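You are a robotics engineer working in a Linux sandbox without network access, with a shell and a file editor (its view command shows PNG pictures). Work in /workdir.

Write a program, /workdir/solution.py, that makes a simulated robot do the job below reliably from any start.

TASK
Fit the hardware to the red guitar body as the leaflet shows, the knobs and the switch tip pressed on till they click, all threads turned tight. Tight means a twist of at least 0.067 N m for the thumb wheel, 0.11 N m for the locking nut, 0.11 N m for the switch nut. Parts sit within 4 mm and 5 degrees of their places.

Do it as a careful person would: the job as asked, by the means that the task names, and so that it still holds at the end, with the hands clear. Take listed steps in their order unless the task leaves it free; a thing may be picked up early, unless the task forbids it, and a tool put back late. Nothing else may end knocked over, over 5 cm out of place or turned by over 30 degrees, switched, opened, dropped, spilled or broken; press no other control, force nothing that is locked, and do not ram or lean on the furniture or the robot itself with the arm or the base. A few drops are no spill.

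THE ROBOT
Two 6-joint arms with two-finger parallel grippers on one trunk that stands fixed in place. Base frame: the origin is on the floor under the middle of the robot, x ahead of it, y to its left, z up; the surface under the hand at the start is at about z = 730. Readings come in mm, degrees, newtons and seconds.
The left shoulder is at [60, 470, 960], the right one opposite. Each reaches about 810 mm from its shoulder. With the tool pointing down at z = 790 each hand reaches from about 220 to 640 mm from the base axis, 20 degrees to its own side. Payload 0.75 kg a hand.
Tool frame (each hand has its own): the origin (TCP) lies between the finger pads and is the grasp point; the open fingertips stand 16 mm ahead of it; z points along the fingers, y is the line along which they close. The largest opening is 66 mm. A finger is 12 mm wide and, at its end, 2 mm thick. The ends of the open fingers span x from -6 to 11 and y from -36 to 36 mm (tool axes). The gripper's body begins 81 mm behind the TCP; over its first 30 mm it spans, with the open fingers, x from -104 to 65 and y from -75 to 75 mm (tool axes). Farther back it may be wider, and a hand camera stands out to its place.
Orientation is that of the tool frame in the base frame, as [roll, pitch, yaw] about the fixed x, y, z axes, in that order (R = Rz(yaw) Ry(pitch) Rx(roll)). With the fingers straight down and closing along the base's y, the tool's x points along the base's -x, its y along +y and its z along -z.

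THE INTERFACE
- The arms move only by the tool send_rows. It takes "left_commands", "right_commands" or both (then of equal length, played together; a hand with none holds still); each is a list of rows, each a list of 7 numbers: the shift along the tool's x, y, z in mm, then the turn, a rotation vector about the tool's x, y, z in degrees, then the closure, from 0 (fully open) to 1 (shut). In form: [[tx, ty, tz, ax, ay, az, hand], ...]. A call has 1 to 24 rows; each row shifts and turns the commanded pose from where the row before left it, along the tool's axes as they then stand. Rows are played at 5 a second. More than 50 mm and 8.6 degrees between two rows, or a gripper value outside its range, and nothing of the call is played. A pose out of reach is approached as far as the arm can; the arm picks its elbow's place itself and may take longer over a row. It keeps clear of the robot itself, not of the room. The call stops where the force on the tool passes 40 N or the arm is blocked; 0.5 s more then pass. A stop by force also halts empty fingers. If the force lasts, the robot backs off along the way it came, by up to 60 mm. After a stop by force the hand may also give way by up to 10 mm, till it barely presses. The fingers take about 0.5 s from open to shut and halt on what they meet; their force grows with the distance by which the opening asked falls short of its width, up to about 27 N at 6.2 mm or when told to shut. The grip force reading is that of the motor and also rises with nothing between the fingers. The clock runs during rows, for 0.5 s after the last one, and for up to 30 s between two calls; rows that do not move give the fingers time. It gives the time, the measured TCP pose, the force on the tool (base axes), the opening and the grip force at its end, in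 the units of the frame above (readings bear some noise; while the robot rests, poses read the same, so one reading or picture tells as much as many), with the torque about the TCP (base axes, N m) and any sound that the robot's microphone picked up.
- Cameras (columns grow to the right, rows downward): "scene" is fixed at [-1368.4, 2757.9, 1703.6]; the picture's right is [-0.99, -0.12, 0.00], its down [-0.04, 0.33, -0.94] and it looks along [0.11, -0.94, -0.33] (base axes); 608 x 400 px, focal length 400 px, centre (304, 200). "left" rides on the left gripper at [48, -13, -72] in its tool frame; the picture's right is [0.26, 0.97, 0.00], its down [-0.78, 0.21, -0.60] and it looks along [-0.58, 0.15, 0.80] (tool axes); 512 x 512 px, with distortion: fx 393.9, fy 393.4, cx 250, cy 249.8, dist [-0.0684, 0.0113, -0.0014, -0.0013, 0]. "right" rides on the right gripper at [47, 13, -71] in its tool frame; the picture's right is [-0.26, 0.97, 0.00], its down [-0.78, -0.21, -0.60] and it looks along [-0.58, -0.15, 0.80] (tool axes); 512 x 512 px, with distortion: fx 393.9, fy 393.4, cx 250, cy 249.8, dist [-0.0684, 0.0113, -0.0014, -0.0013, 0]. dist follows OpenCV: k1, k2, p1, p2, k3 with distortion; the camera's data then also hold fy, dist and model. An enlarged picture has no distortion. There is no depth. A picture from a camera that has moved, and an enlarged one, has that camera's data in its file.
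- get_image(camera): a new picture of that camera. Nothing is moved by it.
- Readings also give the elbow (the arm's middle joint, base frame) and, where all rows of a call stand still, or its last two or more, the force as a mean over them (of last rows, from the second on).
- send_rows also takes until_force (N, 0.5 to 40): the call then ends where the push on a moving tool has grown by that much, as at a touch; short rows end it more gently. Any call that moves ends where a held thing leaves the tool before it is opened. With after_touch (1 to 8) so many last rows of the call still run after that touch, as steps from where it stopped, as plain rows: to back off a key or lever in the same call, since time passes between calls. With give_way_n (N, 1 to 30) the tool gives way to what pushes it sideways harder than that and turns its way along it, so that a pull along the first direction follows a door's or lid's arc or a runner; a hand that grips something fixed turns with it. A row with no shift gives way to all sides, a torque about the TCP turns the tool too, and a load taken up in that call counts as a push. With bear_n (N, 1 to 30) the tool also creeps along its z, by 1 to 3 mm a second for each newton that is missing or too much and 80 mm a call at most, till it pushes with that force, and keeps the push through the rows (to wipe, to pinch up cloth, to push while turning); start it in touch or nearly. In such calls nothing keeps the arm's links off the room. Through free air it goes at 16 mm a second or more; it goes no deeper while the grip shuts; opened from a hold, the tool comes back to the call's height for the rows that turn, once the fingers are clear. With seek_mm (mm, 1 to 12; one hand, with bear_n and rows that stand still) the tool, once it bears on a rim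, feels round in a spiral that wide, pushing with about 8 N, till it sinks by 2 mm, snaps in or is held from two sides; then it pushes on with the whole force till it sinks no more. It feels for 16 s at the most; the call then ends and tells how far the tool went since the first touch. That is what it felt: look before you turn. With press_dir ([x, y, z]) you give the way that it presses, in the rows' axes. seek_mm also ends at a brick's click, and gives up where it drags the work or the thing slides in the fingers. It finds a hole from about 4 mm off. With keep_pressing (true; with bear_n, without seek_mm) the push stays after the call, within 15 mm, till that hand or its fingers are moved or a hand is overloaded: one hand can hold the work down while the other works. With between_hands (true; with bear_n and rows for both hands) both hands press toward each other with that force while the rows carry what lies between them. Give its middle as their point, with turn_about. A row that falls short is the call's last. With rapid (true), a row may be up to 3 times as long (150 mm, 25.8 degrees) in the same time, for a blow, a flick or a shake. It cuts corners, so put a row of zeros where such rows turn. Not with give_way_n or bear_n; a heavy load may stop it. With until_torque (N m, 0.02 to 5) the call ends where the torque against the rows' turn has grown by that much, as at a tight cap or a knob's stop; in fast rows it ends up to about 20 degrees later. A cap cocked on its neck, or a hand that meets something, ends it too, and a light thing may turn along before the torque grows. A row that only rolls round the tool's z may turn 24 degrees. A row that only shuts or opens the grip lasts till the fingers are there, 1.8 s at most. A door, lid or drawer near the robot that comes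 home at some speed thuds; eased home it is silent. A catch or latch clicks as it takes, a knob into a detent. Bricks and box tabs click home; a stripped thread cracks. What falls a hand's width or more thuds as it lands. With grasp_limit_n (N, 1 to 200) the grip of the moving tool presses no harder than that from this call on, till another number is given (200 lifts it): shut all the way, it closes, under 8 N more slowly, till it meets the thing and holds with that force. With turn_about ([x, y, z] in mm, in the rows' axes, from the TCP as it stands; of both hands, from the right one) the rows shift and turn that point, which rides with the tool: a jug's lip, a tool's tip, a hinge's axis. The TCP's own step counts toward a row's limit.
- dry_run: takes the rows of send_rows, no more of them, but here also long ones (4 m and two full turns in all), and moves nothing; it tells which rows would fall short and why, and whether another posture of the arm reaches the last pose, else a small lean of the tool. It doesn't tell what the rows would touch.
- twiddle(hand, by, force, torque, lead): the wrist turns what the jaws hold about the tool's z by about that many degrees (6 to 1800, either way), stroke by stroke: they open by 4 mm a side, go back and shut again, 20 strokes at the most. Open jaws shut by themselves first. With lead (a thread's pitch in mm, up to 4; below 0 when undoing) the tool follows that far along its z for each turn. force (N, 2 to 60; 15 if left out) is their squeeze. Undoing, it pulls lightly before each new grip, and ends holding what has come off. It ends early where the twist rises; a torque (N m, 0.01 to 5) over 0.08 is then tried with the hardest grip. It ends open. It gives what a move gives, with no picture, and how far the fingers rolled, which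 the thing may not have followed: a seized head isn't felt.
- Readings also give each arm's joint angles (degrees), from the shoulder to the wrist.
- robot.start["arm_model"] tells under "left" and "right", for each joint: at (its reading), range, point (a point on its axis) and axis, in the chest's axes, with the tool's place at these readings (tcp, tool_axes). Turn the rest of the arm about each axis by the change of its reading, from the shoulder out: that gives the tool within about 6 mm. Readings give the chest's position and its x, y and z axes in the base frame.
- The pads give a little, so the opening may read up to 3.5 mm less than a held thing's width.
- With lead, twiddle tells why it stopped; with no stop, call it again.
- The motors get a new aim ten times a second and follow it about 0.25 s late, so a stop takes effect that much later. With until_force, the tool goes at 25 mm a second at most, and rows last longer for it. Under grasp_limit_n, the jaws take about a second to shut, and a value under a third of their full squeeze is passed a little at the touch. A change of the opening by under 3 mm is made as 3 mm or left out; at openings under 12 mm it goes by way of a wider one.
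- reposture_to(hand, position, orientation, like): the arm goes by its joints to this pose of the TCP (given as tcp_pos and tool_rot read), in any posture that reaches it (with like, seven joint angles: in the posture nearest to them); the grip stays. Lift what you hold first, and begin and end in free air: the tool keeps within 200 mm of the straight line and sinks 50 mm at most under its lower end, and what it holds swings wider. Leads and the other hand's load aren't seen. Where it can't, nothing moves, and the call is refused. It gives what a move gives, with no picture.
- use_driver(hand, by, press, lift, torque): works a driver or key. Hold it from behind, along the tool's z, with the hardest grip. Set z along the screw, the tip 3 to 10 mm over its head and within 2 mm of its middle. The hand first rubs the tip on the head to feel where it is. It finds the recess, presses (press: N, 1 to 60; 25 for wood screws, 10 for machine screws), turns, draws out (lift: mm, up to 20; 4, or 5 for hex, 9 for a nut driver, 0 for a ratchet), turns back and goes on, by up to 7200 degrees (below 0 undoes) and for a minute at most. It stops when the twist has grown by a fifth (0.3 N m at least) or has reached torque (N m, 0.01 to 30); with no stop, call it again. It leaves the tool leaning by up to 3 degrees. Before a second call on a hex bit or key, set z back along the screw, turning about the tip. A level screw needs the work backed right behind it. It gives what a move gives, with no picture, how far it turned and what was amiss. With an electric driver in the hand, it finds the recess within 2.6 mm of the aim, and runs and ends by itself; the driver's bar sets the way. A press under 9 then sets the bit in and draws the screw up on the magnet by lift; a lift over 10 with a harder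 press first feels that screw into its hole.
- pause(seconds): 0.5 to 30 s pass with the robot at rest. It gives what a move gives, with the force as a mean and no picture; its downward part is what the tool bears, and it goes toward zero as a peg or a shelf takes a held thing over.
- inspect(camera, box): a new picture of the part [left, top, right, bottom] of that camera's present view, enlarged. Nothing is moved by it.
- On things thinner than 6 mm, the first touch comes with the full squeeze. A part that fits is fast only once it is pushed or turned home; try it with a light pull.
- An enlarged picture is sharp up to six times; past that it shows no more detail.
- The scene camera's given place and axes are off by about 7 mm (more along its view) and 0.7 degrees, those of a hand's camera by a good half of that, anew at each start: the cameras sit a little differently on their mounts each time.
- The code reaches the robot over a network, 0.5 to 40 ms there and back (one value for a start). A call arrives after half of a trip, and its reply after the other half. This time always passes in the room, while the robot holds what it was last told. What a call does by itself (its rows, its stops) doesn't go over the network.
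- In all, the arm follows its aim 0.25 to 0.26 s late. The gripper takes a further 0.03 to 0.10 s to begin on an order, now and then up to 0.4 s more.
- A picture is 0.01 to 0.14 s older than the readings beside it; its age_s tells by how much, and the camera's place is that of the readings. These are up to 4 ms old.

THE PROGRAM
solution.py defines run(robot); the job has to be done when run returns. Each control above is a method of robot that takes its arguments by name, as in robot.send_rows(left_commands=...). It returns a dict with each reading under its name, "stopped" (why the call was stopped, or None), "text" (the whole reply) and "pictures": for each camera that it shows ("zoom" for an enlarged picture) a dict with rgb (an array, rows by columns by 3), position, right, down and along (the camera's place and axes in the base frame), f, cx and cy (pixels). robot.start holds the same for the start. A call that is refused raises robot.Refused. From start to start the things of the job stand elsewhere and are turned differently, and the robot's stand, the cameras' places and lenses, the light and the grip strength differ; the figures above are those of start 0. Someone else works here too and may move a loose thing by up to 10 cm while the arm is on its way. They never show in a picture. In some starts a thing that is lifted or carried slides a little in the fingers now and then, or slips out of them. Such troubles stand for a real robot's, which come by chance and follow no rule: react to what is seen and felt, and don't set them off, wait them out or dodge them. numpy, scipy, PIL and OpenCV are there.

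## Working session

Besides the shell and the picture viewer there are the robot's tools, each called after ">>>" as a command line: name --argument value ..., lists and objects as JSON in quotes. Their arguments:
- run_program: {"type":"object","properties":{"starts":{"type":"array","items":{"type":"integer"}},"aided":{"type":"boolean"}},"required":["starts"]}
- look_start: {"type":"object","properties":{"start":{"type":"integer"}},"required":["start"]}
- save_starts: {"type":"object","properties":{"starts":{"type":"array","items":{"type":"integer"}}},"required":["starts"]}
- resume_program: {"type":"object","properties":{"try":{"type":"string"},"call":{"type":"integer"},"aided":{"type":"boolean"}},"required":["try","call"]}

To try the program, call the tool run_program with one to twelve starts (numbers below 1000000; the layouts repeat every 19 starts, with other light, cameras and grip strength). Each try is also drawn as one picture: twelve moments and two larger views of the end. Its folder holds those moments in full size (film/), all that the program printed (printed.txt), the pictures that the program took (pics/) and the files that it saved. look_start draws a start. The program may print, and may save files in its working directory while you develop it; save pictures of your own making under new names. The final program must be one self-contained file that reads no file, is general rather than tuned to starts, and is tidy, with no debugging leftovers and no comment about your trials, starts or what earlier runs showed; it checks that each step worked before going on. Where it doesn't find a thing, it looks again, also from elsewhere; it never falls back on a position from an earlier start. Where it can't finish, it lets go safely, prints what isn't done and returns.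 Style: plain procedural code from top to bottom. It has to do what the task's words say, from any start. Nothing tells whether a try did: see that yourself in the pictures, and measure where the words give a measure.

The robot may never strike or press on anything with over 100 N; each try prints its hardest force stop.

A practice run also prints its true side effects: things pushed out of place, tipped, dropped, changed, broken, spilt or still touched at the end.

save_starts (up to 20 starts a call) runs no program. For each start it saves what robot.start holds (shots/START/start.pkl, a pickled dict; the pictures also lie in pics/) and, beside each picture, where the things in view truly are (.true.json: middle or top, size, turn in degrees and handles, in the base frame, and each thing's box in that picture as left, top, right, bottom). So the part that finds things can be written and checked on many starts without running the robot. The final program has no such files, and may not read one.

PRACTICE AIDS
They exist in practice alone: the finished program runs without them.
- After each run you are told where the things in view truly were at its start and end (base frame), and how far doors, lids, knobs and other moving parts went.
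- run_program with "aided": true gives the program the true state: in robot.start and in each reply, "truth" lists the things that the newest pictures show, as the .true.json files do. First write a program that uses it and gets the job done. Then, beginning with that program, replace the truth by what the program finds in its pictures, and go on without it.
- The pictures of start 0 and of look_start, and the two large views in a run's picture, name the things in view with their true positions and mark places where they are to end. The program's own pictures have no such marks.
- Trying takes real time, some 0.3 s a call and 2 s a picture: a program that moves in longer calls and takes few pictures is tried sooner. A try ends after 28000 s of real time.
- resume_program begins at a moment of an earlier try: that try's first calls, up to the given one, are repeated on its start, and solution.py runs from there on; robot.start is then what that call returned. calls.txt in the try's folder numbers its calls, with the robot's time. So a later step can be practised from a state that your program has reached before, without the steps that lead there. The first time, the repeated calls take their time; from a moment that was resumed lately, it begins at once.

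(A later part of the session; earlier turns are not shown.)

```bash
cd /workdir/dev; cat src/f_pick.py src/h_job.py
```

```text
# ------------------------------------------------------------------ finding and picking parts

def is_round(part):
    length, width, _ = KINDS[part["kind"]]["size"]
    return length == width


def part_pieces(part):
    """The corners of the convex pieces that make up the part."""
    kind = KINDS[part["kind"]]
    x, y, z = kind["size"]
    if is_round(part):
        return [np.vstack([circle(0, 0, height, x / 2, ANY, 12)[:, :3] for height in (0, z)])]
    box = np.array([(i / 2, j / 2, k) for i in (-1, 1) for j in (-1, 1) for k in (0, 1)])
    if "window" not in kind:
        return [box * [x, y, z]]
    corners = np.vstack([box * [x, y, z], box * [*kind["window"], z]])
    return [corners[side * corners[:, axis] > 0] for axis in (0, 1) for side in (-1, 1)]


def behind_held(view):
    """The view without the part that the hand holds."""
    view = {**view, "mask": view["mask"].copy()}
    part = ARMS[view["hand"]]["holds"]
    for corners in part_pieces(part) if part else ():
        cover(view, apply(view["tool"] @ part["in_tool"], corners))
    return view


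def colour_agrees(view, part, pose):
    """Tells a gold knob from a black one."""
    kind = KINDS[part["kind"]]
    if "gold" not in kind:
        return True
    top = apply(pose, circle(0, 0, kind["size"][2], 7, ANY)[:, :3])
    red, _, blue = np.median(sample(view["image"], project(view, view["camera"], top[None]))[0], 0)
    return (red - blue > 45 or red > 190) == kind["gold"]


def fit_part(view, part, guesses, spread):
    """The best fit of the part's edges from any of the guesses, and the share of them that match."""
    fits = [fit(view, KINDS[part["kind"]]["edges"], guess, spread, (9, 7, 5, 3, 2, 2)) for guess in guesses]
    best = max(fits, key=lambda found: found["share"] * found["count"])
    return best["pose"], best["share"] * (best["count"] > 12)


def spot_lying(view, part, reach):
    """Finds the part near where it was last seen.  Its height is changed only where the picture asks for it."""
    guesses, turn = [part["pose"]], 0.1 if is_round(part) else 3
    if reach:
        rows = KINDS[part["kind"]]["edges"](apply(inv(part["pose"]), view["camera"][:3, 3]))
        guesses += [pose for _, pose in scan(view, rows, part["pose"], reach, [0] if is_round(part) else range(-6, 7, 2), 1.0, 2)]
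    pose, share = fit_part(view, part, guesses, [0.1, 0.1, turn, 3, 3, 0.01])
    other, other_share = fit_part(view, part, guesses, [turn / 3, turn / 3, turn, 3, 3, 3])
    if other_share > share + (0.15 if is_round(part) else 0.05):
        pose, share = other, other_share
    if share < 0.55:
        return False
    part["pose"] = levelled(pose, pose[2, 3])
    return True


def support(point):
    """The height of what lies under a point."""
    body = WORLD["body"]["pose"]
    x, y, _ = apply(inv(body), [*point[:2], BODY_Z])
    if cv2.pointPolygonTest(np.float32(BODY_OUTLINE), (x, y), False) > 0:
        return apply(body, [x, y, 0])[2]
    on_board = (np.abs(apply(inv(WORLD["board"]["pose"]), [*point[:2], BOARD_Z])[:2]) < BOARD_HALF).all()
    return BOARD_Z if on_board else BENCH_Z


def whereabouts(part):
    return WORLD["board"]["pose"] @ level(*part["slot"]) if part["slot"] else part["pose"]


def search(view, part, point, reach):
    """Looks for the part on its holder, on its place and lying round a point; tells whether it was found."""
    kind, best = KINDS[part["kind"]], None
    others = [place_of(other, 0) if other["fitted"] else whereabouts(other) for other in PARTS
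              if other is not part and (other["fitted"] or other["slot"])]
    guesses = [(place_of(part, kind["rest"]), None, 4, 0.15)]
    if part["holder"]:
        guesses.append((WORLD["board"]["pose"] @ level(*part["holder"]), part["holder"], 1, 0.08))
    for z in {round(support(point + r * unit(a)), -1) for r in (0, reach / 2, reach) for a in range(0, 360, 30)}:
        around = level(*point[:2], z)
        rows = kind["edges"](apply(inv(around), view["camera"][:3, 3]))
        for _, guess in scan(view, rows, around, reach, [0] if is_round(part) else range(-88, 91, 4), 1.5, 6):
            height = support(guess[:3, 3])
            if abs(height - z) < 6 and all(norm((other - guess)[:2, 3]) > 8 for other in others):
                guesses.append((levelled(guess, height), None, 1, 0))
    for guess, slot, doubt, bonus in guesses:
        spread = [0.3, 0.3, 0.1, 3, 3, doubt] if is_round(part) else [0.3 * doubt, doubt, 3, 3, 3, doubt]
        found = fit(view, kind["edges"], guess, spread, (7, 5, 3, 2, 2))
        as_guessed = norm(difference(guess, found["pose"])[3:] / [1, 1, doubt]) < 2.5
        share = found["share"] + bonus * as_guessed
        if (found["count"] > 0.7 * len(rows) and share > (best[0] if best else 0.8)
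                and colour_agrees(view, part, found["pose"])):
            best = share, found["pose"], slot if as_guessed else None
    if best:
        part["pose"], part["slot"] = levelled(best[1], best[1][2, 3]), best[2]
    return best is not None


def find_part(part):
    """Looks for a part round the place where it was last known to be, from one side after another."""
    last = whereabouts(part)[:3, 3]
    hand = "left" if last[1] > 100 else "right"
    yaw = outward(hand, last)
    park(OTHER[hand])
    ARMS[hand]["opening"] = FULL_OPENING
    for swing, ahead, aside in ((0, 0, 0), (40, 0, 70), (-40, 0, -70), (15, 90, 0), (-15, -90, 0)):
        point = last + ahead * unit(yaw) + aside * unit(yaw + 90)
        point[2] = support(point)
        lean = np.interp(norm(point[:2] - SHOULDER[hand]), [480, 680], [0, 25])
        travel(hand, viewpoint(hand, point, 300, yaw + swing, lean))
        if search(look(hand), part, point, 150):
            return True
    return False


def grasp_pose(part, yaw, lean, along):
    """The tool pose that has the part between the pads; a long part far away is taken by its near half."""
    kind = KINDS[part["kind"]]
    pad = 1.3 if "twist" in kind else 3.0
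    grip = kind["grip"] if part["slot"] else max(kind["grip"], 0.3 if kind["size"][2] > 4 else -0.7)
    middle = (max(grip, 0) + kind["size"][2]) / 2
    slant = np.radians(lean)
    depth = FINGER_END - (middle - grip - (8.3 - pad) * np.sin(slant)) / np.cos(slant)
    along = 0 if is_round(part) else along - 1.5 * max(lean - 25, 0)
    return pointing(apply(part["pose"], [along, 0, middle]), yaw, lean, depth) @ level(-pad, 0, 0)


def obstacles(part):
    """Points on all that is known to stand higher than what the part lies on."""
    body = np.vstack([body_edges(np.array([0, 0, 500.0])), polygon(BODY_OUTLINE, 0, ANY, 3)])
    points = [apply(WORLD["body"]["pose"], body[:, :3]), *part["felt"],
              apply(WORLD["board"]["pose"], rectangle(*BOARD_HALF, 0, ANY, 6)[:, :3])]
    for other in PARTS:
        if other["holder"] and other["holder"][2]:
            x, y, z = other["holder"]
            stub = circle(0, 0, z + 4, 4, ANY) if is_round(other) else rectangle(34, 18, z + 4, ANY)
            points.append(apply(WORLD["board"]["pose"] @ level(x, y, 0), stub[:, :3]))
        if other is not part and (other["fitted"] or other["seen"]):
            pose = place_of(other, KINDS[other["kind"]]["home"]) if other["fitted"] else whereabouts(other)
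            x, y, z = KINDS[other["kind"]]["size"]
            top = circle(0, 0, z, x / 2, ANY) if is_round(other) else rectangle(x / 2, y / 2, z, ANY)
            points.append(apply(pose, top[:, :3]))
    points = np.vstack(points)
    return points[points[:, 2] > part["pose"][2, 3] + 2]


def plan_grasp(hand, part):
    """Yaw, lean, shift along the part and opening with which the hand reaches it and keeps clear of its neighbours."""
    things, width, plans = obstacles(part), KINDS[part["kind"]]["size"][1], []
    cramped = is_round(part) and part["pose"][0, 3] < 245
    for change in range(-80, 81, 20):
        yaw = facing(hand, part["pose"][:3, 3]) + change if is_round(part) else heading(part["pose"])
        lean, along = 0, change / 4
        while lean < 47 and stretch(hand, grasp_pose(part, yaw, lean, along)) > np.interp(lean, [18, 35], [572, 587]):
            lean += 1
        pose = grasp_pose(part, yaw, lean, along)
        x, y, z = apply(inv(pose), things).T
        up = FINGER_END - z
        for room in (22, 14, 8):
            opening = min(width + room, FULL_OPENING)
            gaps = np.max([-up, -1.6 - 0.36 * up - x, x - 8.3 - 0.2 * up,
                           width / 2 - np.abs(y), np.abs(y) - opening / 2 - 2 - 0.44 * up], axis=0)
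            merit = gaps.min(initial=3) - (0.2 if cramped else 0.02) * abs(change) + 0.06 * room - 0.04 * lean
            plans.append((merit - past_wall(pose) - max(stretch(hand, pose) - 587, 0), yaw, lean, along, opening))
    return max(plans)[1:]


def check_hold(view, part):
    """Tells whether the part is between the fingers, and notes where the picture shows it."""
    if ARMS[view["hand"]]["holds"] is not part:
        return False
    guess = view["tool"] @ part["in_tool"]
    swivel = KINDS[part["kind"]].get("swivel", 0.5 if is_round(part) else 3)
    loose = [0.3, 2 * swivel, 0.1, 4, 1, 3]
    pose, share = fit_part(view, part, [guess], [0.3, swivel, 0.1 if is_round(part) else 1, 3, 1, 0.1])
    if share < (0.6 if is_round(part) else 0.75):
        slid = fit_part(view, part, [guess @ level(x, 0, z) for x in (0, -4, 4) for z in (0, -4, 4)], loose)
        pose, share = slid if slid[1] > max(share + 0.12, 0.78) else (pose, share)
    elif abs(difference(guess, pose)[3]) > 1.2:
        pose, share = fit_part(view, part, [pose], loose)
    if share > 0.6:
        part["in_tool"] = inv(view["tool"]) @ pose
    return True


def take_hold(hand, part, squeeze=200):
    """Shuts the fingers on the part where it lies; tells whether they have it."""
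    arm = ARMS[hand]
    yaw, lean, along, arm["opening"] = plan_grasp(hand, part)
    part["pose"] = level(*part["pose"][:3, 3], yaw)
    travel(hand, within_reach(hand, raised(grasp_pose(part, yaw, lean, along), 50)))
    for height, reach in ((7, 14), (0, 0), (None, 0)):
        view = look(hand)
        board_stands = not (part["slot"] and reach) or refit(view, "board")
        if reach:
            part["pose"] = level(*whereabouts(part)[:3, 3], yaw)
        if not board_stands or not spot_lying(view, part, reach):
            rise(hand, 45)
            return False
        if height is not None:
            goal = raised(grasp_pose(part, heading(part["pose"]), lean, along), height)
            if not settle(hand, goal, 3.0 if height else 0.9) and (tool_pose(hand) - goal)[2, 3] > 2.5:
                tips = [(3.3, side * (arm["opening"] / 2 + 1), FINGER_END) for side in (-1, 1)]
                part["felt"].append(apply(tool_pose(hand), tips))
                rise(hand, 45)
                return False
    ease(hand, 0.4)
    set_opening(hand, 0, grasp_limit_n=squeeze)
    part["in_tool"] = inv(tool_pose(hand)) @ part["pose"]
    part["in_tool"][1, 3] = 0
    if not gripping(hand, part):
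        let_go(hand, part)
        return False
    part["slot"], arm["holds"] = None, part
    return True


def pick(hand, part):
    """Takes the part up from where it lies; tells whether the hand has it."""
    if not take_hold(hand, part):
        return False
    rise(hand, 35)
    return check_hold(look(hand), part)


# ------------------------------------------------------------------ the job

def begin(robot):
    """Sets up what is known at the start; the poses only tell where to look first."""
    start = robot.start
    WORLD.clear()
    WORLD.update(robot=robot, reply=start, chest=np.array(start["chest position"], float),
                 sightings=[], stands=[], clicks=0)
    for name, edges, pose in (("body", body_edges, level(550, 0, BODY_Z)), ("board", board_edges, level(520, -425, BOARD_Z))):
        WORLD[name] = {"edges": edges, "pose": pose, "z": pose[2, 3], "tilt": 0.15, "stand": None}
    PARTS[:] = [{"kind": kind, "spot": spot, "place": level(*spot, 0), "holder": slot, "slot": slot,
                 "pose": level(440 if "pickup" in kind else 640, 300, BENCH_Z),
                 "seen": slot is not None, "fitted": False, "felt": []}
                for kind, spot, slot in STEPS]
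    for hand in HANDS:
        picture = start["pictures"][hand]
        axes = Rotation.from_matrix(np.array([picture["right"], picture["down"], picture["along"]]).T).as_matrix()
        ARMS[hand] = {"model": start["arm_model"][hand], "errors": np.zeros(len(ERROR_SPREAD)),
                      "mount": inv(read_pose(hand)) @ frame(axes, picture["position"]),
                      "aim": read_pose(hand), "lag": np.zeros(6), "opening": FULL_OPENING, "holds": None}


def prepare():
    """Calibrates the cameras and the arms, and draws the body within reach; tells whether all that worked."""
    if not (all(calibrate_camera(hand) for hand in HANDS)
            and all(survey(name, name) or survey(name, name) for name in ("board", "body")) and draw_body_near()):
        return False
    survey("body", "body near")
    return True


def install(part):
    """Fetches, seats and fastens one part; tells whether it is fast in its place.

    After any mishap it looks where the part is and goes on from there.
    """
    kind, tried = KINDS[part["kind"]], False
    for _ in range(14):
        if not part["seen"] and not find_part(part):
            return False
        part["pose"], part["seen"] = whereabouts(part), False
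        x, y, z = (inv(place_of(part, 0)) @ part["pose"])[:3, 3]
        if "twist" in kind and np.hypot(x, y) < 3 and z < (kind["entry"] + kind["rest"]) / 2:
            seated = take_hold("right", part, kind["squeeze"])
            if seated:
                push_down("right", 3)
        else:
            seated, tried = fetch(part) and seat("right", part), False
        if seated:
            if fasten("right", part) and ("clicks" in kind or in_place("right", part) or tried):
                return True
            part["pose"], part["seen"], tried = place_of(part, kind["rest"]), "clicks" in kind, True
        elif ARMS["right"]["holds"]:
            part["seen"] = put_down("right", part, 45)
    return False


def finish():
    for hand in HANDS:
        if ARMS[hand]["holds"]:
            put_down(hand, ARMS[hand]["holds"], 45)
        ARMS[hand]["opening"] = FULL_OPENING
        park(hand)


def run(robot):
    begin(robot)
    try:
        if prepare():
            for part in PARTS:
                part["fitted"] = install(part)
                if not part["fitted"]:
                    break
        else:
            print("The body and the parts board could not be found and brought within reach.")
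    except robot.Refused as refusal:
        print("A move was refused:", refusal)
        for hand in HANDS:
            forget_aim(hand)
    finish()
    missing = [part["kind"] for part in PARTS if not part["fitted"]]
    print("Not done: " + ", ".join(missing) if missing else "All parts are fitted.")
```

```bash
cd /workdir/dev; cat src/b_models.py src/d_find.py src/z_dev.py
```

```text
# ------------------------------------------------------------------ the things of the job

POSTS = [(-37, 0), (37, 0)]
STUDS = [(-41, 46), (41, 46)]
POTS = [(-92, 12), (-128, 52), (-84, 88), (-116, 126)]
CAVITIES = [(0, -44), (0, -136)]
SWITCH = (-82, -111)
TAIL = (5, 118)
BOARD_HALF = (150, 110)
BODY_OUTLINE = np.array([
    (0, 176.7), (-24.9, 174.9), (-54.8, 171.6), (-79.6, 166.7), (-102, 159), (-124.8, 144.7),
    (-142.4, 124.6), (-153.6, 99.9), (-157.8, 75), (-156.6, 49.9), (-150.3, 24.5), (-137.6, -0.9),
    (-124.3, -25.9), (-114.2, -47.8), (-110.3, -67.5), (-114, -89.8), (-121.4, -114.6),
    (-127.5, -139.9), (-130.1, -165), (-126.7, -190.2), (-118.4, -208.8), (-106.1, -217.8),
    (-95.8, -212.7), (-87.6, -195.2), (-76.3, -178.2), (-60, -166.9), (-45.5, -172.5),
    (-36.5, -189.8), (-35, -212), (-35, -232), (35, -232), (35, -218), (40.7, -201.7), (55, -192.2), (69.4, -196.8),
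    (83.4, -218.2), (95.3, -240.7), (108.5, -248.4), (120.3, -240.5), (128.9, -219.9),
    (132.7, -190), (129.8, -160), (122.6, -130.1), (113.2, -100.1), (108.9, -75), (113, -50.3),
    (123.4, -25.2), (136, 0.5), (147.6, 25.5), (154, 50.1), (155.9, 75), (150.7, 99.6),
    (138.8, 123.3), (121.1, 141.6), (98.7, 157.4), (76.9, 166.2), (52.4, 172.8), (25, 175.9)])


def finger_edges(eye, opening):
    rows = []
    for side in (-1, 1):
        y = side * opening / 2
        if side * (y - eye[1]) > 3:
            front, back = np.array([8.3, y, 15.5]), np.array([-1.6, y, 15.6])
            inner = np.array([-19.6, y + side * 4.96, -34.4])
            corner, outer = front + [0, side * 1.6, 0], np.array([18.4, y + side * 23.5, -34.5])
            rows += [segment(back + 0.08 * (inner - back), inner, [-1, -side, 0], -BRIGHT, 20),
                     segment(0.9 * front + 0.1 * back, 0.1 * front + 0.9 * back, [0, -side, 1], -BRIGHT, 12),
                     segment(corner + 0.05 * (outer - corner), corner + 0.7 * (outer - corner),
                             [1, 0, 1], -BRIGHT, 20)]
    return np.vstack(rows)


def finger_corners(opening, side):
    y = opening / 2
    corners = [(x, y + dy, z) for xs, dys, z in (((-1.6, 8.3), (0, 2), 15.6), ((-19.6, 18.4), (4.8, 24), -34),
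                                                 ((-26, 27), (6.5, 45), -52)) for x in xs for dy in dys]
    return np.array(corners) * [1, side, 1]


def screw_edges(eye, x, y, flange, flange_z, radius, top):
    shank = np.vstack([flanks(eye, x, y, radius, flange_z, top, PALE, 10),
                       far_side(circle(x, y, top, radius, PALE, 16), eye, 0.2)])
    return np.vstack([clear_of(circle(x, y, flange_z, flange, PALE), eye, x, y, radius + 0.6, flange_z, top + 1),
                      clear_of(shank, eye, x, y, flange + 0.8, flange_z, flange_z)])


def pot_edges(eye, x, y):
    a = np.radians(60 * np.arange(6))
    nut = polygon(np.c_[x + 6.6 * np.cos(a), y + 6.6 * np.sin(a)], 2, PALE, 1.6)
    return np.vstack([clear_of(nut, eye, x, y, 3.6, 2, 16),
                      clear_of(circle(x, y, 14.9, 2.95, PALE, 16), eye, x, y, 6.9, 2, 2)])


def switch_edges(eye, parts):
    """The switch with so many of its parts on."""
    x, y = SWITCH
    lever = circle(x, y, 26.1, 1.7, PALE, 12)
    if parts:
        washer = clear_of(circle(x, y, 2.3, 17.5, BLUE, 24), eye, x, y, 5.5, 10, 36)
        return np.vstack([washer, clear_of(lever, eye, x, y, 10.5, 0, 10)]) if parts < 3 else washer
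    return np.vstack([clear_of(lever, eye, x, y, 6.3, 0, 10), flanks(eye, x, y, 6, 1, 7, PALE, 5),
                      clear_of(far_side(circle(x, y, 10.7, 5.15, PALE), eye), eye, x, y, 2.6, 10, 28)])


def body_outline():
    before, after, beyond = (np.roll(BODY_OUTLINE, by, 0) for by in (1, -1, -2))
    points = np.hstack([BODY_OUTLINE, (9 * (BODY_OUTLINE + after) - before - beyond) / 16]).reshape(-1, 2)
    points = np.c_[points, np.zeros(len(points))]
    along = np.roll(points, -1, 0) - np.roll(points, 1, 0)
    along /= norm(along, axis=1)[:, None]
    rows = edge_rows(points, along, np.cross(along, [0, 0, 1]), ANY)
    return rows[(np.abs(rows[:, 0]) > 40) | (rows[:, 1] > 0)]


def part_edges(part, pose, eye):
    return moved(KINDS[part["kind"]]["edges"](apply(inv(pose), eye)), pose)


def body_edges(eye):
    """The edges of the body as it now is, with the parts that have been fitted."""
    fitted = [part for part in PARTS if part["fitted"]]
    taken = [part["spot"] for part in fitted]
    rows = [body_outline(), switch_edges(eye, taken.count(SWITCH))]
    rows += [rectangle(43, 20, 0, -RED, 4, y) for x, y in CAVITIES if (x, y) not in taken]
    rows += [screw_edges(eye, x, y, 5, 4.4, 2.5, 20) for x, y in POSTS if (x, y) not in taken]
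    rows += [screw_edges(eye, x, y, 6.5, 3.4, 3, 23) for x, y in STUDS if (0, 46) not in taken]
    rows += [pot_edges(eye, x, y) for x, y in POTS if (x, y) not in taken]
    rows += [part_edges(part, raised(part["place"], KINDS[part["kind"]]["home"]), eye)
             for part in fitted if KINDS[part["kind"]].get("landmark")]
    return np.vstack(rows)


def wheel_edges(eye):
    rim = circle(0, 0, 5, 9.3, ANY, 36)
    return np.vstack([skyline(rim, eye, 0), far_side(hollow(rim), eye, 0.3), circle(0, 0, 5, 2.75, ANY, 12)])


def locking_nut_edges(eye):
    return circle(0, 0, 12, 8.55, ANY, 36)


def washer_edges(eye):
    return np.vstack([skyline(circle(0, 0, 2.3, 17.5, BLUE, 40), eye, 0.4), circle(0, 0, 2.3, 6.4, -BLUE, 16)])


def switch_nut_edges(eye):
    return np.vstack([circle(0, 0, 8.1, 9.65, ANY, 30), circle(0, 0, 8.1, 6.1, -BLUE, 20)])


def knob_edges(eye):
    return np.vstack([turned_outline(eye, [(12.8, 0), (12.9, 12.5), (12, 15.6)], ANY),
                      circle(0, 0, 15.6, 12, ANY, 30)])


def tip_edges(eye):
    middle = np.array([0, 0, 14.7])
    facing = Rotation.align_vectors([middle - eye], [[0, 0, 1]])[0].as_matrix()
    ball = moved(circle(0, 0, 0, 5.5, ANY, 32), frame(facing, middle))
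    foot = hollow(far_side(hollow(circle(0, 0, 0, 4.8, ANY, 36)), eye, 0.2))
    rows = np.vstack([ball[ball[:, 2] > 13.6], foot, flanks(eye, 0, 0, 4.8, 0, 7, ANY, 5)])
    rows[::2, 9:] = BLUE - RED
    return rows


def ring_edges(eye):
    return np.vstack([skyline(rectangle(47, 23.4, 7.2, BLUE, 3, corner=3), eye, 0.2),
                      skyline(hollow(rectangle(35.5, 19.6, 7.2, BLUE, 3, corner=2)), eye, 0.2)])


def pole_edges(colour):
    return np.vstack([circle(10.2 * (i - 2.5), y, 25, 2.45, colour, 8) for i in range(6) for y in (-9.6, 9.6)])


def open_pickup_edges(eye):
    return np.vstack([pole_edges(BRIGHT), far_side(rectangle(34.6, 19, 24.6, ANY, 3, corner=7), eye, -0.1)])


def covered_pickup_edges(eye):
    return np.vstack([pole_edges(-BRIGHT), rectangle(34.4, 18.7, 24.4, ANY, 3, corner=3)])


def bridge_edges(eye):
    return np.vstack([circle(x, 0, 9, 3.1, ANY, 18) for x in (-37, 37)] + [rectangle(43.3, 6.5, 9, ANY)])


def tailpiece_edges(eye):
    return np.vstack([circle(x, 0, 11, 3.6, ANY, 18) for x in (-41, 41)] + [rectangle(51, 9.5, 11, ANY)])


def board_edges(eye):
    return np.vstack([rectangle(*BOARD_HALF, 0, ANY, 6)] + [part_edges(part, level(*part["slot"]), eye)
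                                                           for part in PARTS if part["slot"]])


# size: length, width and height.  grip: how far the fingertips stay over the part's underside.
# Heights of the underside over the body: entry, where it may first touch; rest, where a light push
# takes it; home, where it ends.  beyond: how far past its rest it is pushed.  room: how far the
# fingers may open round it.  landmark: once fitted it helps to find the body.  play: how far off
# the middle of its place it may come to lie.
# Threads: twist, what makes it tight; run, its degrees from rest to home; squeeze, the grip to turn it;
# turning, the fingertips' height where they have to clear a neighbour.
WHEEL = {"edges": wheel_edges, "size": (19, 19, 5), "grip": -2.0, "entry": 21, "rest": 8, "home": 5.4,
         "twist": 0.067, "run": 1080, "squeeze": 22, "strokes": 1}
PICKUP = {"size": (84, 38, 25), "grip": 16.5, "entry": 0, "rest": -14, "home": -14, "landmark": True, "play": 2}
KNOB = {"edges": knob_edges, "size": (26, 26, 16), "grip": 4.0, "entry": 16, "rest": 4.3, "home": 3,
        "clicks": True, "landmark": True}
KINDS = {
    "thumb wheel": WHEEL,
    "bridge": {"edges": bridge_edges, "size": (87, 13, 12), "grip": 2.5, "landmark": True, "play": 0.4,
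               "entry": 21, "rest": 10, "home": 10},
    "tailpiece": {"edges": tailpiece_edges, "size": (102, 19, 15), "grip": 3.0, "landmark": True, "play": 0.4,
                  "entry": 24, "rest": 3.5, "home": 3.5},
    "locking nut": {"edges": locking_nut_edges, "size": (17, 17, 13.5), "grip": 2.5, "turning": 6, "landmark": True,
                    "entry": 24, "rest": 20.3, "home": 15, "twist": 0.11, "run": 2160, "squeeze": 200, "strokes": 4},
    "open-coil pickup": {**PICKUP, "edges": open_pickup_edges},
    "covered pickup": {**PICKUP, "edges": covered_pickup_edges},
    "switch washer": {"edges": washer_edges, "size": (35, 35, 2.3), "grip": -2.0,
                      "entry": 11, "rest": 3, "home": 0, "beyond": 0},
    "pickup ring": {"edges": ring_edges, "size": (94, 47, 7), "window": (71, 39), "grip": 1.5,
                    "entry": 11, "rest": 0, "home": 0, "room": 4, "beyond": 0.5},
    "switch nut": {"edges": switch_nut_edges, "size": (20, 20, 8), "grip": 1.5, "landmark": True,
                   "entry": 11.5, "rest": 8.5, "home": 2, "twist": 0.11, "run": 2160, "squeeze": 26, "strokes": 3},
    "volume knob": {**KNOB, "gold": True},
    "tone knob": {**KNOB, "gold": False},
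    "switch tip": {"edges": tip_edges, "size": (11, 11, 20), "grip": 7.0, "swivel": 8,
                   "entry": 29, "rest": 21.5, "home": 15.5, "clicks": True},
}

# In the leaflet's order: kind, its spot on the body, its slot on the parts board (None: on the bench).
STEPS = [
    ("thumb wheel", POSTS[1], (-60, 84, 8)), ("thumb wheel", POSTS[0], (-60, 28, 8)),
    ("bridge", (0, 0), None), ("tailpiece", (0, 46), None),
    ("locking nut", STUDS[1], (-60, -28, 0)), ("locking nut", STUDS[0], (-60, -84, 0)),
    ("open-coil pickup", CAVITIES[0], None), ("covered pickup", CAVITIES[1], None),
    ("switch washer", SWITCH, (0, 70, 8)),
    ("pickup ring", CAVITIES[0], (90, 50, 7)), ("pickup ring", CAVITIES[1], (90, -50, 7)),
    ("switch nut", SWITCH, (0, 0, 8)),
    ("volume knob", POTS[0], (-120, 84, 0)), ("volume knob", POTS[1], (-120, -28, 0)),
    ("tone knob", POTS[2], (-120, 28, 0)), ("tone knob", POTS[3], (-120, -84, 0)),
    ("switch tip", SWITCH, (0, -65, 0)),
]

PARTS = []
ARMS = {}
WORLD = {}


# ------------------------------------------------------------------ finding the body and the board

# Hand, the spot on the thing that it looks at, distance, yaw and lean.
SURVEY = {
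    "board": [("right", (0, 0), 320, 0, 0), ("right", (-50, 0), 260, 0, 0), ("right", (-70, 30), 200, 60, 0),
              ("right", (-60, -30), 200, -50, 0), ("right", (40, 0), 220, 0, 15)],
    "body": [("right", (-20, -70), 280, 40, 0), ("right", (-20, -90), 210, 85, 0), ("right", (-20, -80), 210, 10, 10),
             ("left", (-40, 20), 300, -30, 0), ("left", (-60, 50), 220, 10, 0), ("left", (-60, 30), 220, -80, 0),
             ("left", (-20, 10), 200, -45, 20)],
    "body near": [("right", (0, 0), 190, 30, 0), ("right", (-70, 40), 190, 75, 0), ("right", (-40, -90), 190, 45, 0),
                  ("left", (-30, 40), 210, -70, 0), ("left", (-30, 30), 230, -25, 10)],
}


def sight(view, name, reach, swing, doubt=12):
    """Searches a view for the body or the board, and files what it finds; tells whether it did."""
    thing, best = WORLD[name], None
    around = levelled(thing["pose"], thing["z"])
    rows = thing["edges"](apply(inv(around), view["camera"][:3, 3]))
    for layer in [rows[rows[:, 2] < 5]] if name == "body" else [rows[rows[:, 2] > 8][::2], rows[rows[:, 2] == 0]]:
        for _, guess in scan(view, layer, around, reach, range(-swing, swing + 1, 3), 2.5, 3) if len(layer) else ():
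            found = fit(view, thing["edges"], guess, [1.5, 1.5, 4, 10, 10, 6], (12, 9, 7, 5, 4, 3, 2, 2))
            if found["count"] > min(90, 0.6 * len(rows)) and found["share"] > (best["share"] if best else 0.62):
                best = found
    if best:
        note_sighting(view, name, best, doubt)
    return best is not None


def survey(name, round_name):
    """Looks at the body or the board from several sides, which also shows the arms' errors."""
    seen = []
    for hand, spot, distance, yaw, lean in SURVEY[round_name]:
        if name == "body":
            park(OTHER[hand])
        travel(hand, viewpoint(hand, apply(WORLD[name]["pose"], [*spot, 0]), distance, yaw, lean))
        view = look(hand)
        if (seen and sight(view, name, 50, 9)) or sight(view, name, 150, 36):
            seen.append(hand)
    return all(seen.count(hand) >= 2 for hand, *_ in SURVEY[round_name])


def find_again(hand, name):
    """Finds the body or the board anew, as it may have been moved; tells whether it was seen."""
    thing = WORLD[name]
    park(OTHER[hand])
    ARMS[hand]["opening"] = FULL_OPENING
    for spot, distance, swing in (((-30, -10), 280, 0), ((-40, 30), 320, 35), ((-20, -40), 320, -35)):
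        point = apply(thing["pose"], [*spot, 0])
        travel(hand, viewpoint(hand, point, distance, outward(hand, point) + swing, 10))
        if sight(look(hand), name, 140, 36, 4):
            return True
    return False


def refit(view, name):
    """Moves the body or the board to where a close view shows it; False if the view speaks against it."""
    thing, view, fits = WORLD[name], behind_held(view), []
    guess = nudge(stand_of(thing), difference(stand_of(thing), thing["pose"]) * [0, 0, 1, 1, 1, 0])
    for x, y in ((0, 0), (5, 0), (-5, 0), (0, 5), (0, -5), (10, 0), (-10, 0), (0, 10), (0, -10)):
        fits.append(fit(view, thing["edges"], guess @ level(x, y, 0), [0.3, 0.3, 0.7, 4, 4, 1.5], (14, 10, 7, 5, 4, 3, 2, 2)))
        if fits[0]["share"] > 0.78 or fits[0]["count"] < 40:
            break
    found = max(fits, key=lambda found: found["share"] + 0.04 * (found is fits[0]))
    if found["count"] >= max(12, 6 * norm((found["pose"] - guess)[:2, 3])) and found["share"] > 0.55:
        thing["pose"] = found["pose"]
        return True
    return found["count"] < 12


# ================================================================== development only
import pickle, os, sys, time, traceback
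np.set_printoptions(precision=2, suppress=True, linewidth=220)
DEV = {"n": 0, "k": 0, "log": None, "part": None, "depth": 0}
def dlog(*a):
    if DEV["log"] is None: DEV["log"] = open("dev.txt", "w")
    print(*a, file=DEV["log"]); DEV["log"].flush()
class Spy:
    def __init__(self, robot): self.r = robot; self.start = robot.start; self.Refused = robot.Refused
    def __getattr__(self, name):
        def f(**kw):
            r = getattr(self.r, name)(**kw); DEV["n"] += 1
            if "time_s" in r and "right_tcp_pos" in r:
                with open("calls.pkl", "ab") as fh: pickle.dump((DEV["n"], name, kw, {k: v for k, v in r.items() if k not in ("pictures", "truth")}), fh)
                hs = [h for h in HANDS if h + "_commands" in kw or kw.get("hand") == h] or ["right"]
                ex = {k: v for k, v in r.items() if not (k.startswith(("left_", "right_", "chest")) or k in ("text", "pictures", "truth", "stopped", "time_s", "stops so far", "head pan, tilt") or k.startswith("stopped") or "allow a turn" in k)}
                odd = ex or (r["stopped"] and "until_torque" not in kw)
                dlog("%s%d %.0fs" % ("!" if odd else "#", DEV["n"], r["time_s"]), name if name != "send_rows" else "", {k: v for k, v in kw.items() if "commands" not in k} or "",
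                     *["%s %s F%s Mz%s o%s/%s" % (h[0], r[h + "_tcp_pos"], r[h + "_wrist_force"], r[h + "_moment"][2], r[h + "_opening"], r[h + "_finger_force"]) for h in hs], r["stopped"] or "", ex or "")
            if "pictures" in r and name == "get_image": DEV["rgb"] = r["pictures"][kw["camera"]]["rgb"]
            if "truth" in r: DEV["truth"] = r["truth"]
            return r
        return f
_look, _fit, _begin, _push_down, _check_hold, _run = look, fit, begin, push_down, check_hold, run
def begin(robot): _begin(Spy(robot))
def truths():
    ts = DEV.get("truth") or []; return ts["things"] if isinstance(ts, dict) else ts
def look(*a, **k):
    DEV["truth"] = None; v = _look(*a, **k); v["id"] = DEV["n"]
    pickle.dump(({**{k: x for k, x in v.items() if k not in ("image", "mask")}, "mask": cv2.imencode(".png", v["mask"])[1], "truth": truths()}, cv2.imencode(".jpg", DEV["rgb"], [1, 96, cv2.IMWRITE_JPEG_SAMPLING_FACTOR, cv2.IMWRITE_JPEG_SAMPLING_FACTOR_444])[1], state()), open("v%04d.pkl" % DEV["n"], "wb"))
    if DEV["part"]: dlog("  T%d" % DEV["n"], *["%s y%s t%s |" % (t["centre"], t.get("yaw"), t.get("tilt")) for t in truths() if t["name"].endswith(DEV["part"]["kind"])])
    return v
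def fit(view, model, guess, spread, *a):
    f = _fit(view, model, guess, spread, *a)
    dlog("    f%04d" % view.get("id", 0), model.__name__[:-6], f["count"], "%.2f" % f["share"], difference(guess, f["pose"]), f["pose"][:3, 3], "%.1f" % heading(f["pose"]))
    return f
def push_down(hand, *a):
    p = ARMS[hand]["holds"]
    if p: show("over", inv(place_of(p, 0)) @ tool_pose(hand) @ p["in_tool"])
    r = _push_down(hand, *a)
    if p: show("down", inv(place_of(p, 0)) @ tool_pose(hand) @ p["in_tool"])
    return r
_settle = settle
def settle(hand, pose, tolerance, *a):
    n = DEV["n"]; r = _settle(hand, pose, tolerance, *a); dlog("      settle", tolerance, r, DEV["n"] - n, difference(pose, tool_pose(hand)), pose[:3, 3].round(), "%.0f" % stretch(hand, pose)); return r
def check_hold(view, part):
    r = _check_hold(view, part); show("in tool", part["in_tool"]); return r
def traced(name):
    f = globals()[name]
    def g(*a, **k):
        if name == "install": DEV["part"] = a[0]; checkpoint("i%d" % [p is a[0] for p in PARTS].index(True))
        t = time.process_time(); n = DEV["n"]; r = f(*a, **k)
        dlog("=", name, *[x["kind"] if isinstance(x, dict) else x for x in a if isinstance(x, (str, dict))], "->", r, "calls %d-%d" % (n, DEV["n"]), "t=%.0f" % WORLD["reply"]["time_s"], "cpu %.1f" % (time.process_time() - t))
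        if name in ("survey", "find_again"): T = WORLD[a[-1].split()[0]]["pose"]; dlog("      ", T[:3, 3], "%.1f" % heading(T), T[:2, 2] * 57.3, len(WORLD["stands"]))
        return r
    globals()[name] = g
for _n in "calibrate_camera survey find_again draw_body_near find_part pick put_down seat run_down pull_tight press_from_above fasten in_place install".split(): traced(_n)
def state():
    W = {k: v for k, v in WORLD.items() if k not in ("robot", "reply")}
    for k in ("body", "board"): W[k] = {a: b for a, b in W[k].items() if a != "edges"}
    return pickle.dumps((W, ARMS, PARTS, DEV["n"], {k: v for k, v in WORLD["reply"].items() if k not in ("pictures", "truth")}))
def checkpoint(name):
    open("ck_%s.pkl" % name, "wb").write(state()); dlog("== checkpoint", name, DEV["n"])
def restore(robot, blob):
    W, A, P, n, reply = pickle.loads(blob); WORLD.clear(); WORLD.update(W); ARMS.update(A); PARTS[:] = P; DEV["n"] = n
    WORLD["body"]["edges"], WORLD["board"]["edges"] = body_edges, board_edges
    WORLD["robot"], WORLD["reply"] = Spy(robot), reply
def zoom(hand, point, half, name):
    v = {"camera": tool_pose(hand) @ ARMS[hand]["mount"], "f": 394, "fy": 394, "cx": 250, "cy": 250, "dist": [0] * 5}
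    u = np.clip(project(v, v["camera"], np.asarray(point, float)), half, 511 - half).astype(int)
    p = WORLD["robot"].inspect(camera=hand, box=[int(x) for x in (u[0] - half, u[1] - half, u[0] + half, u[1] + half)])["pictures"]["zoom"]
    cv2.imwrite(name + ".png", p["rgb"][:, :, ::-1])
def show(tag, T): dlog("      ", tag, T[:3, 3], T[:3, 2] * 57.3)
def watch(point, hand="left", dist=240, lean=38):
    P = viewpoint(hand, np.asarray(point, float), dist, outward(hand, point), lean)
    glide(hand, [within_reach(hand, raised(P, 60)), P])
```

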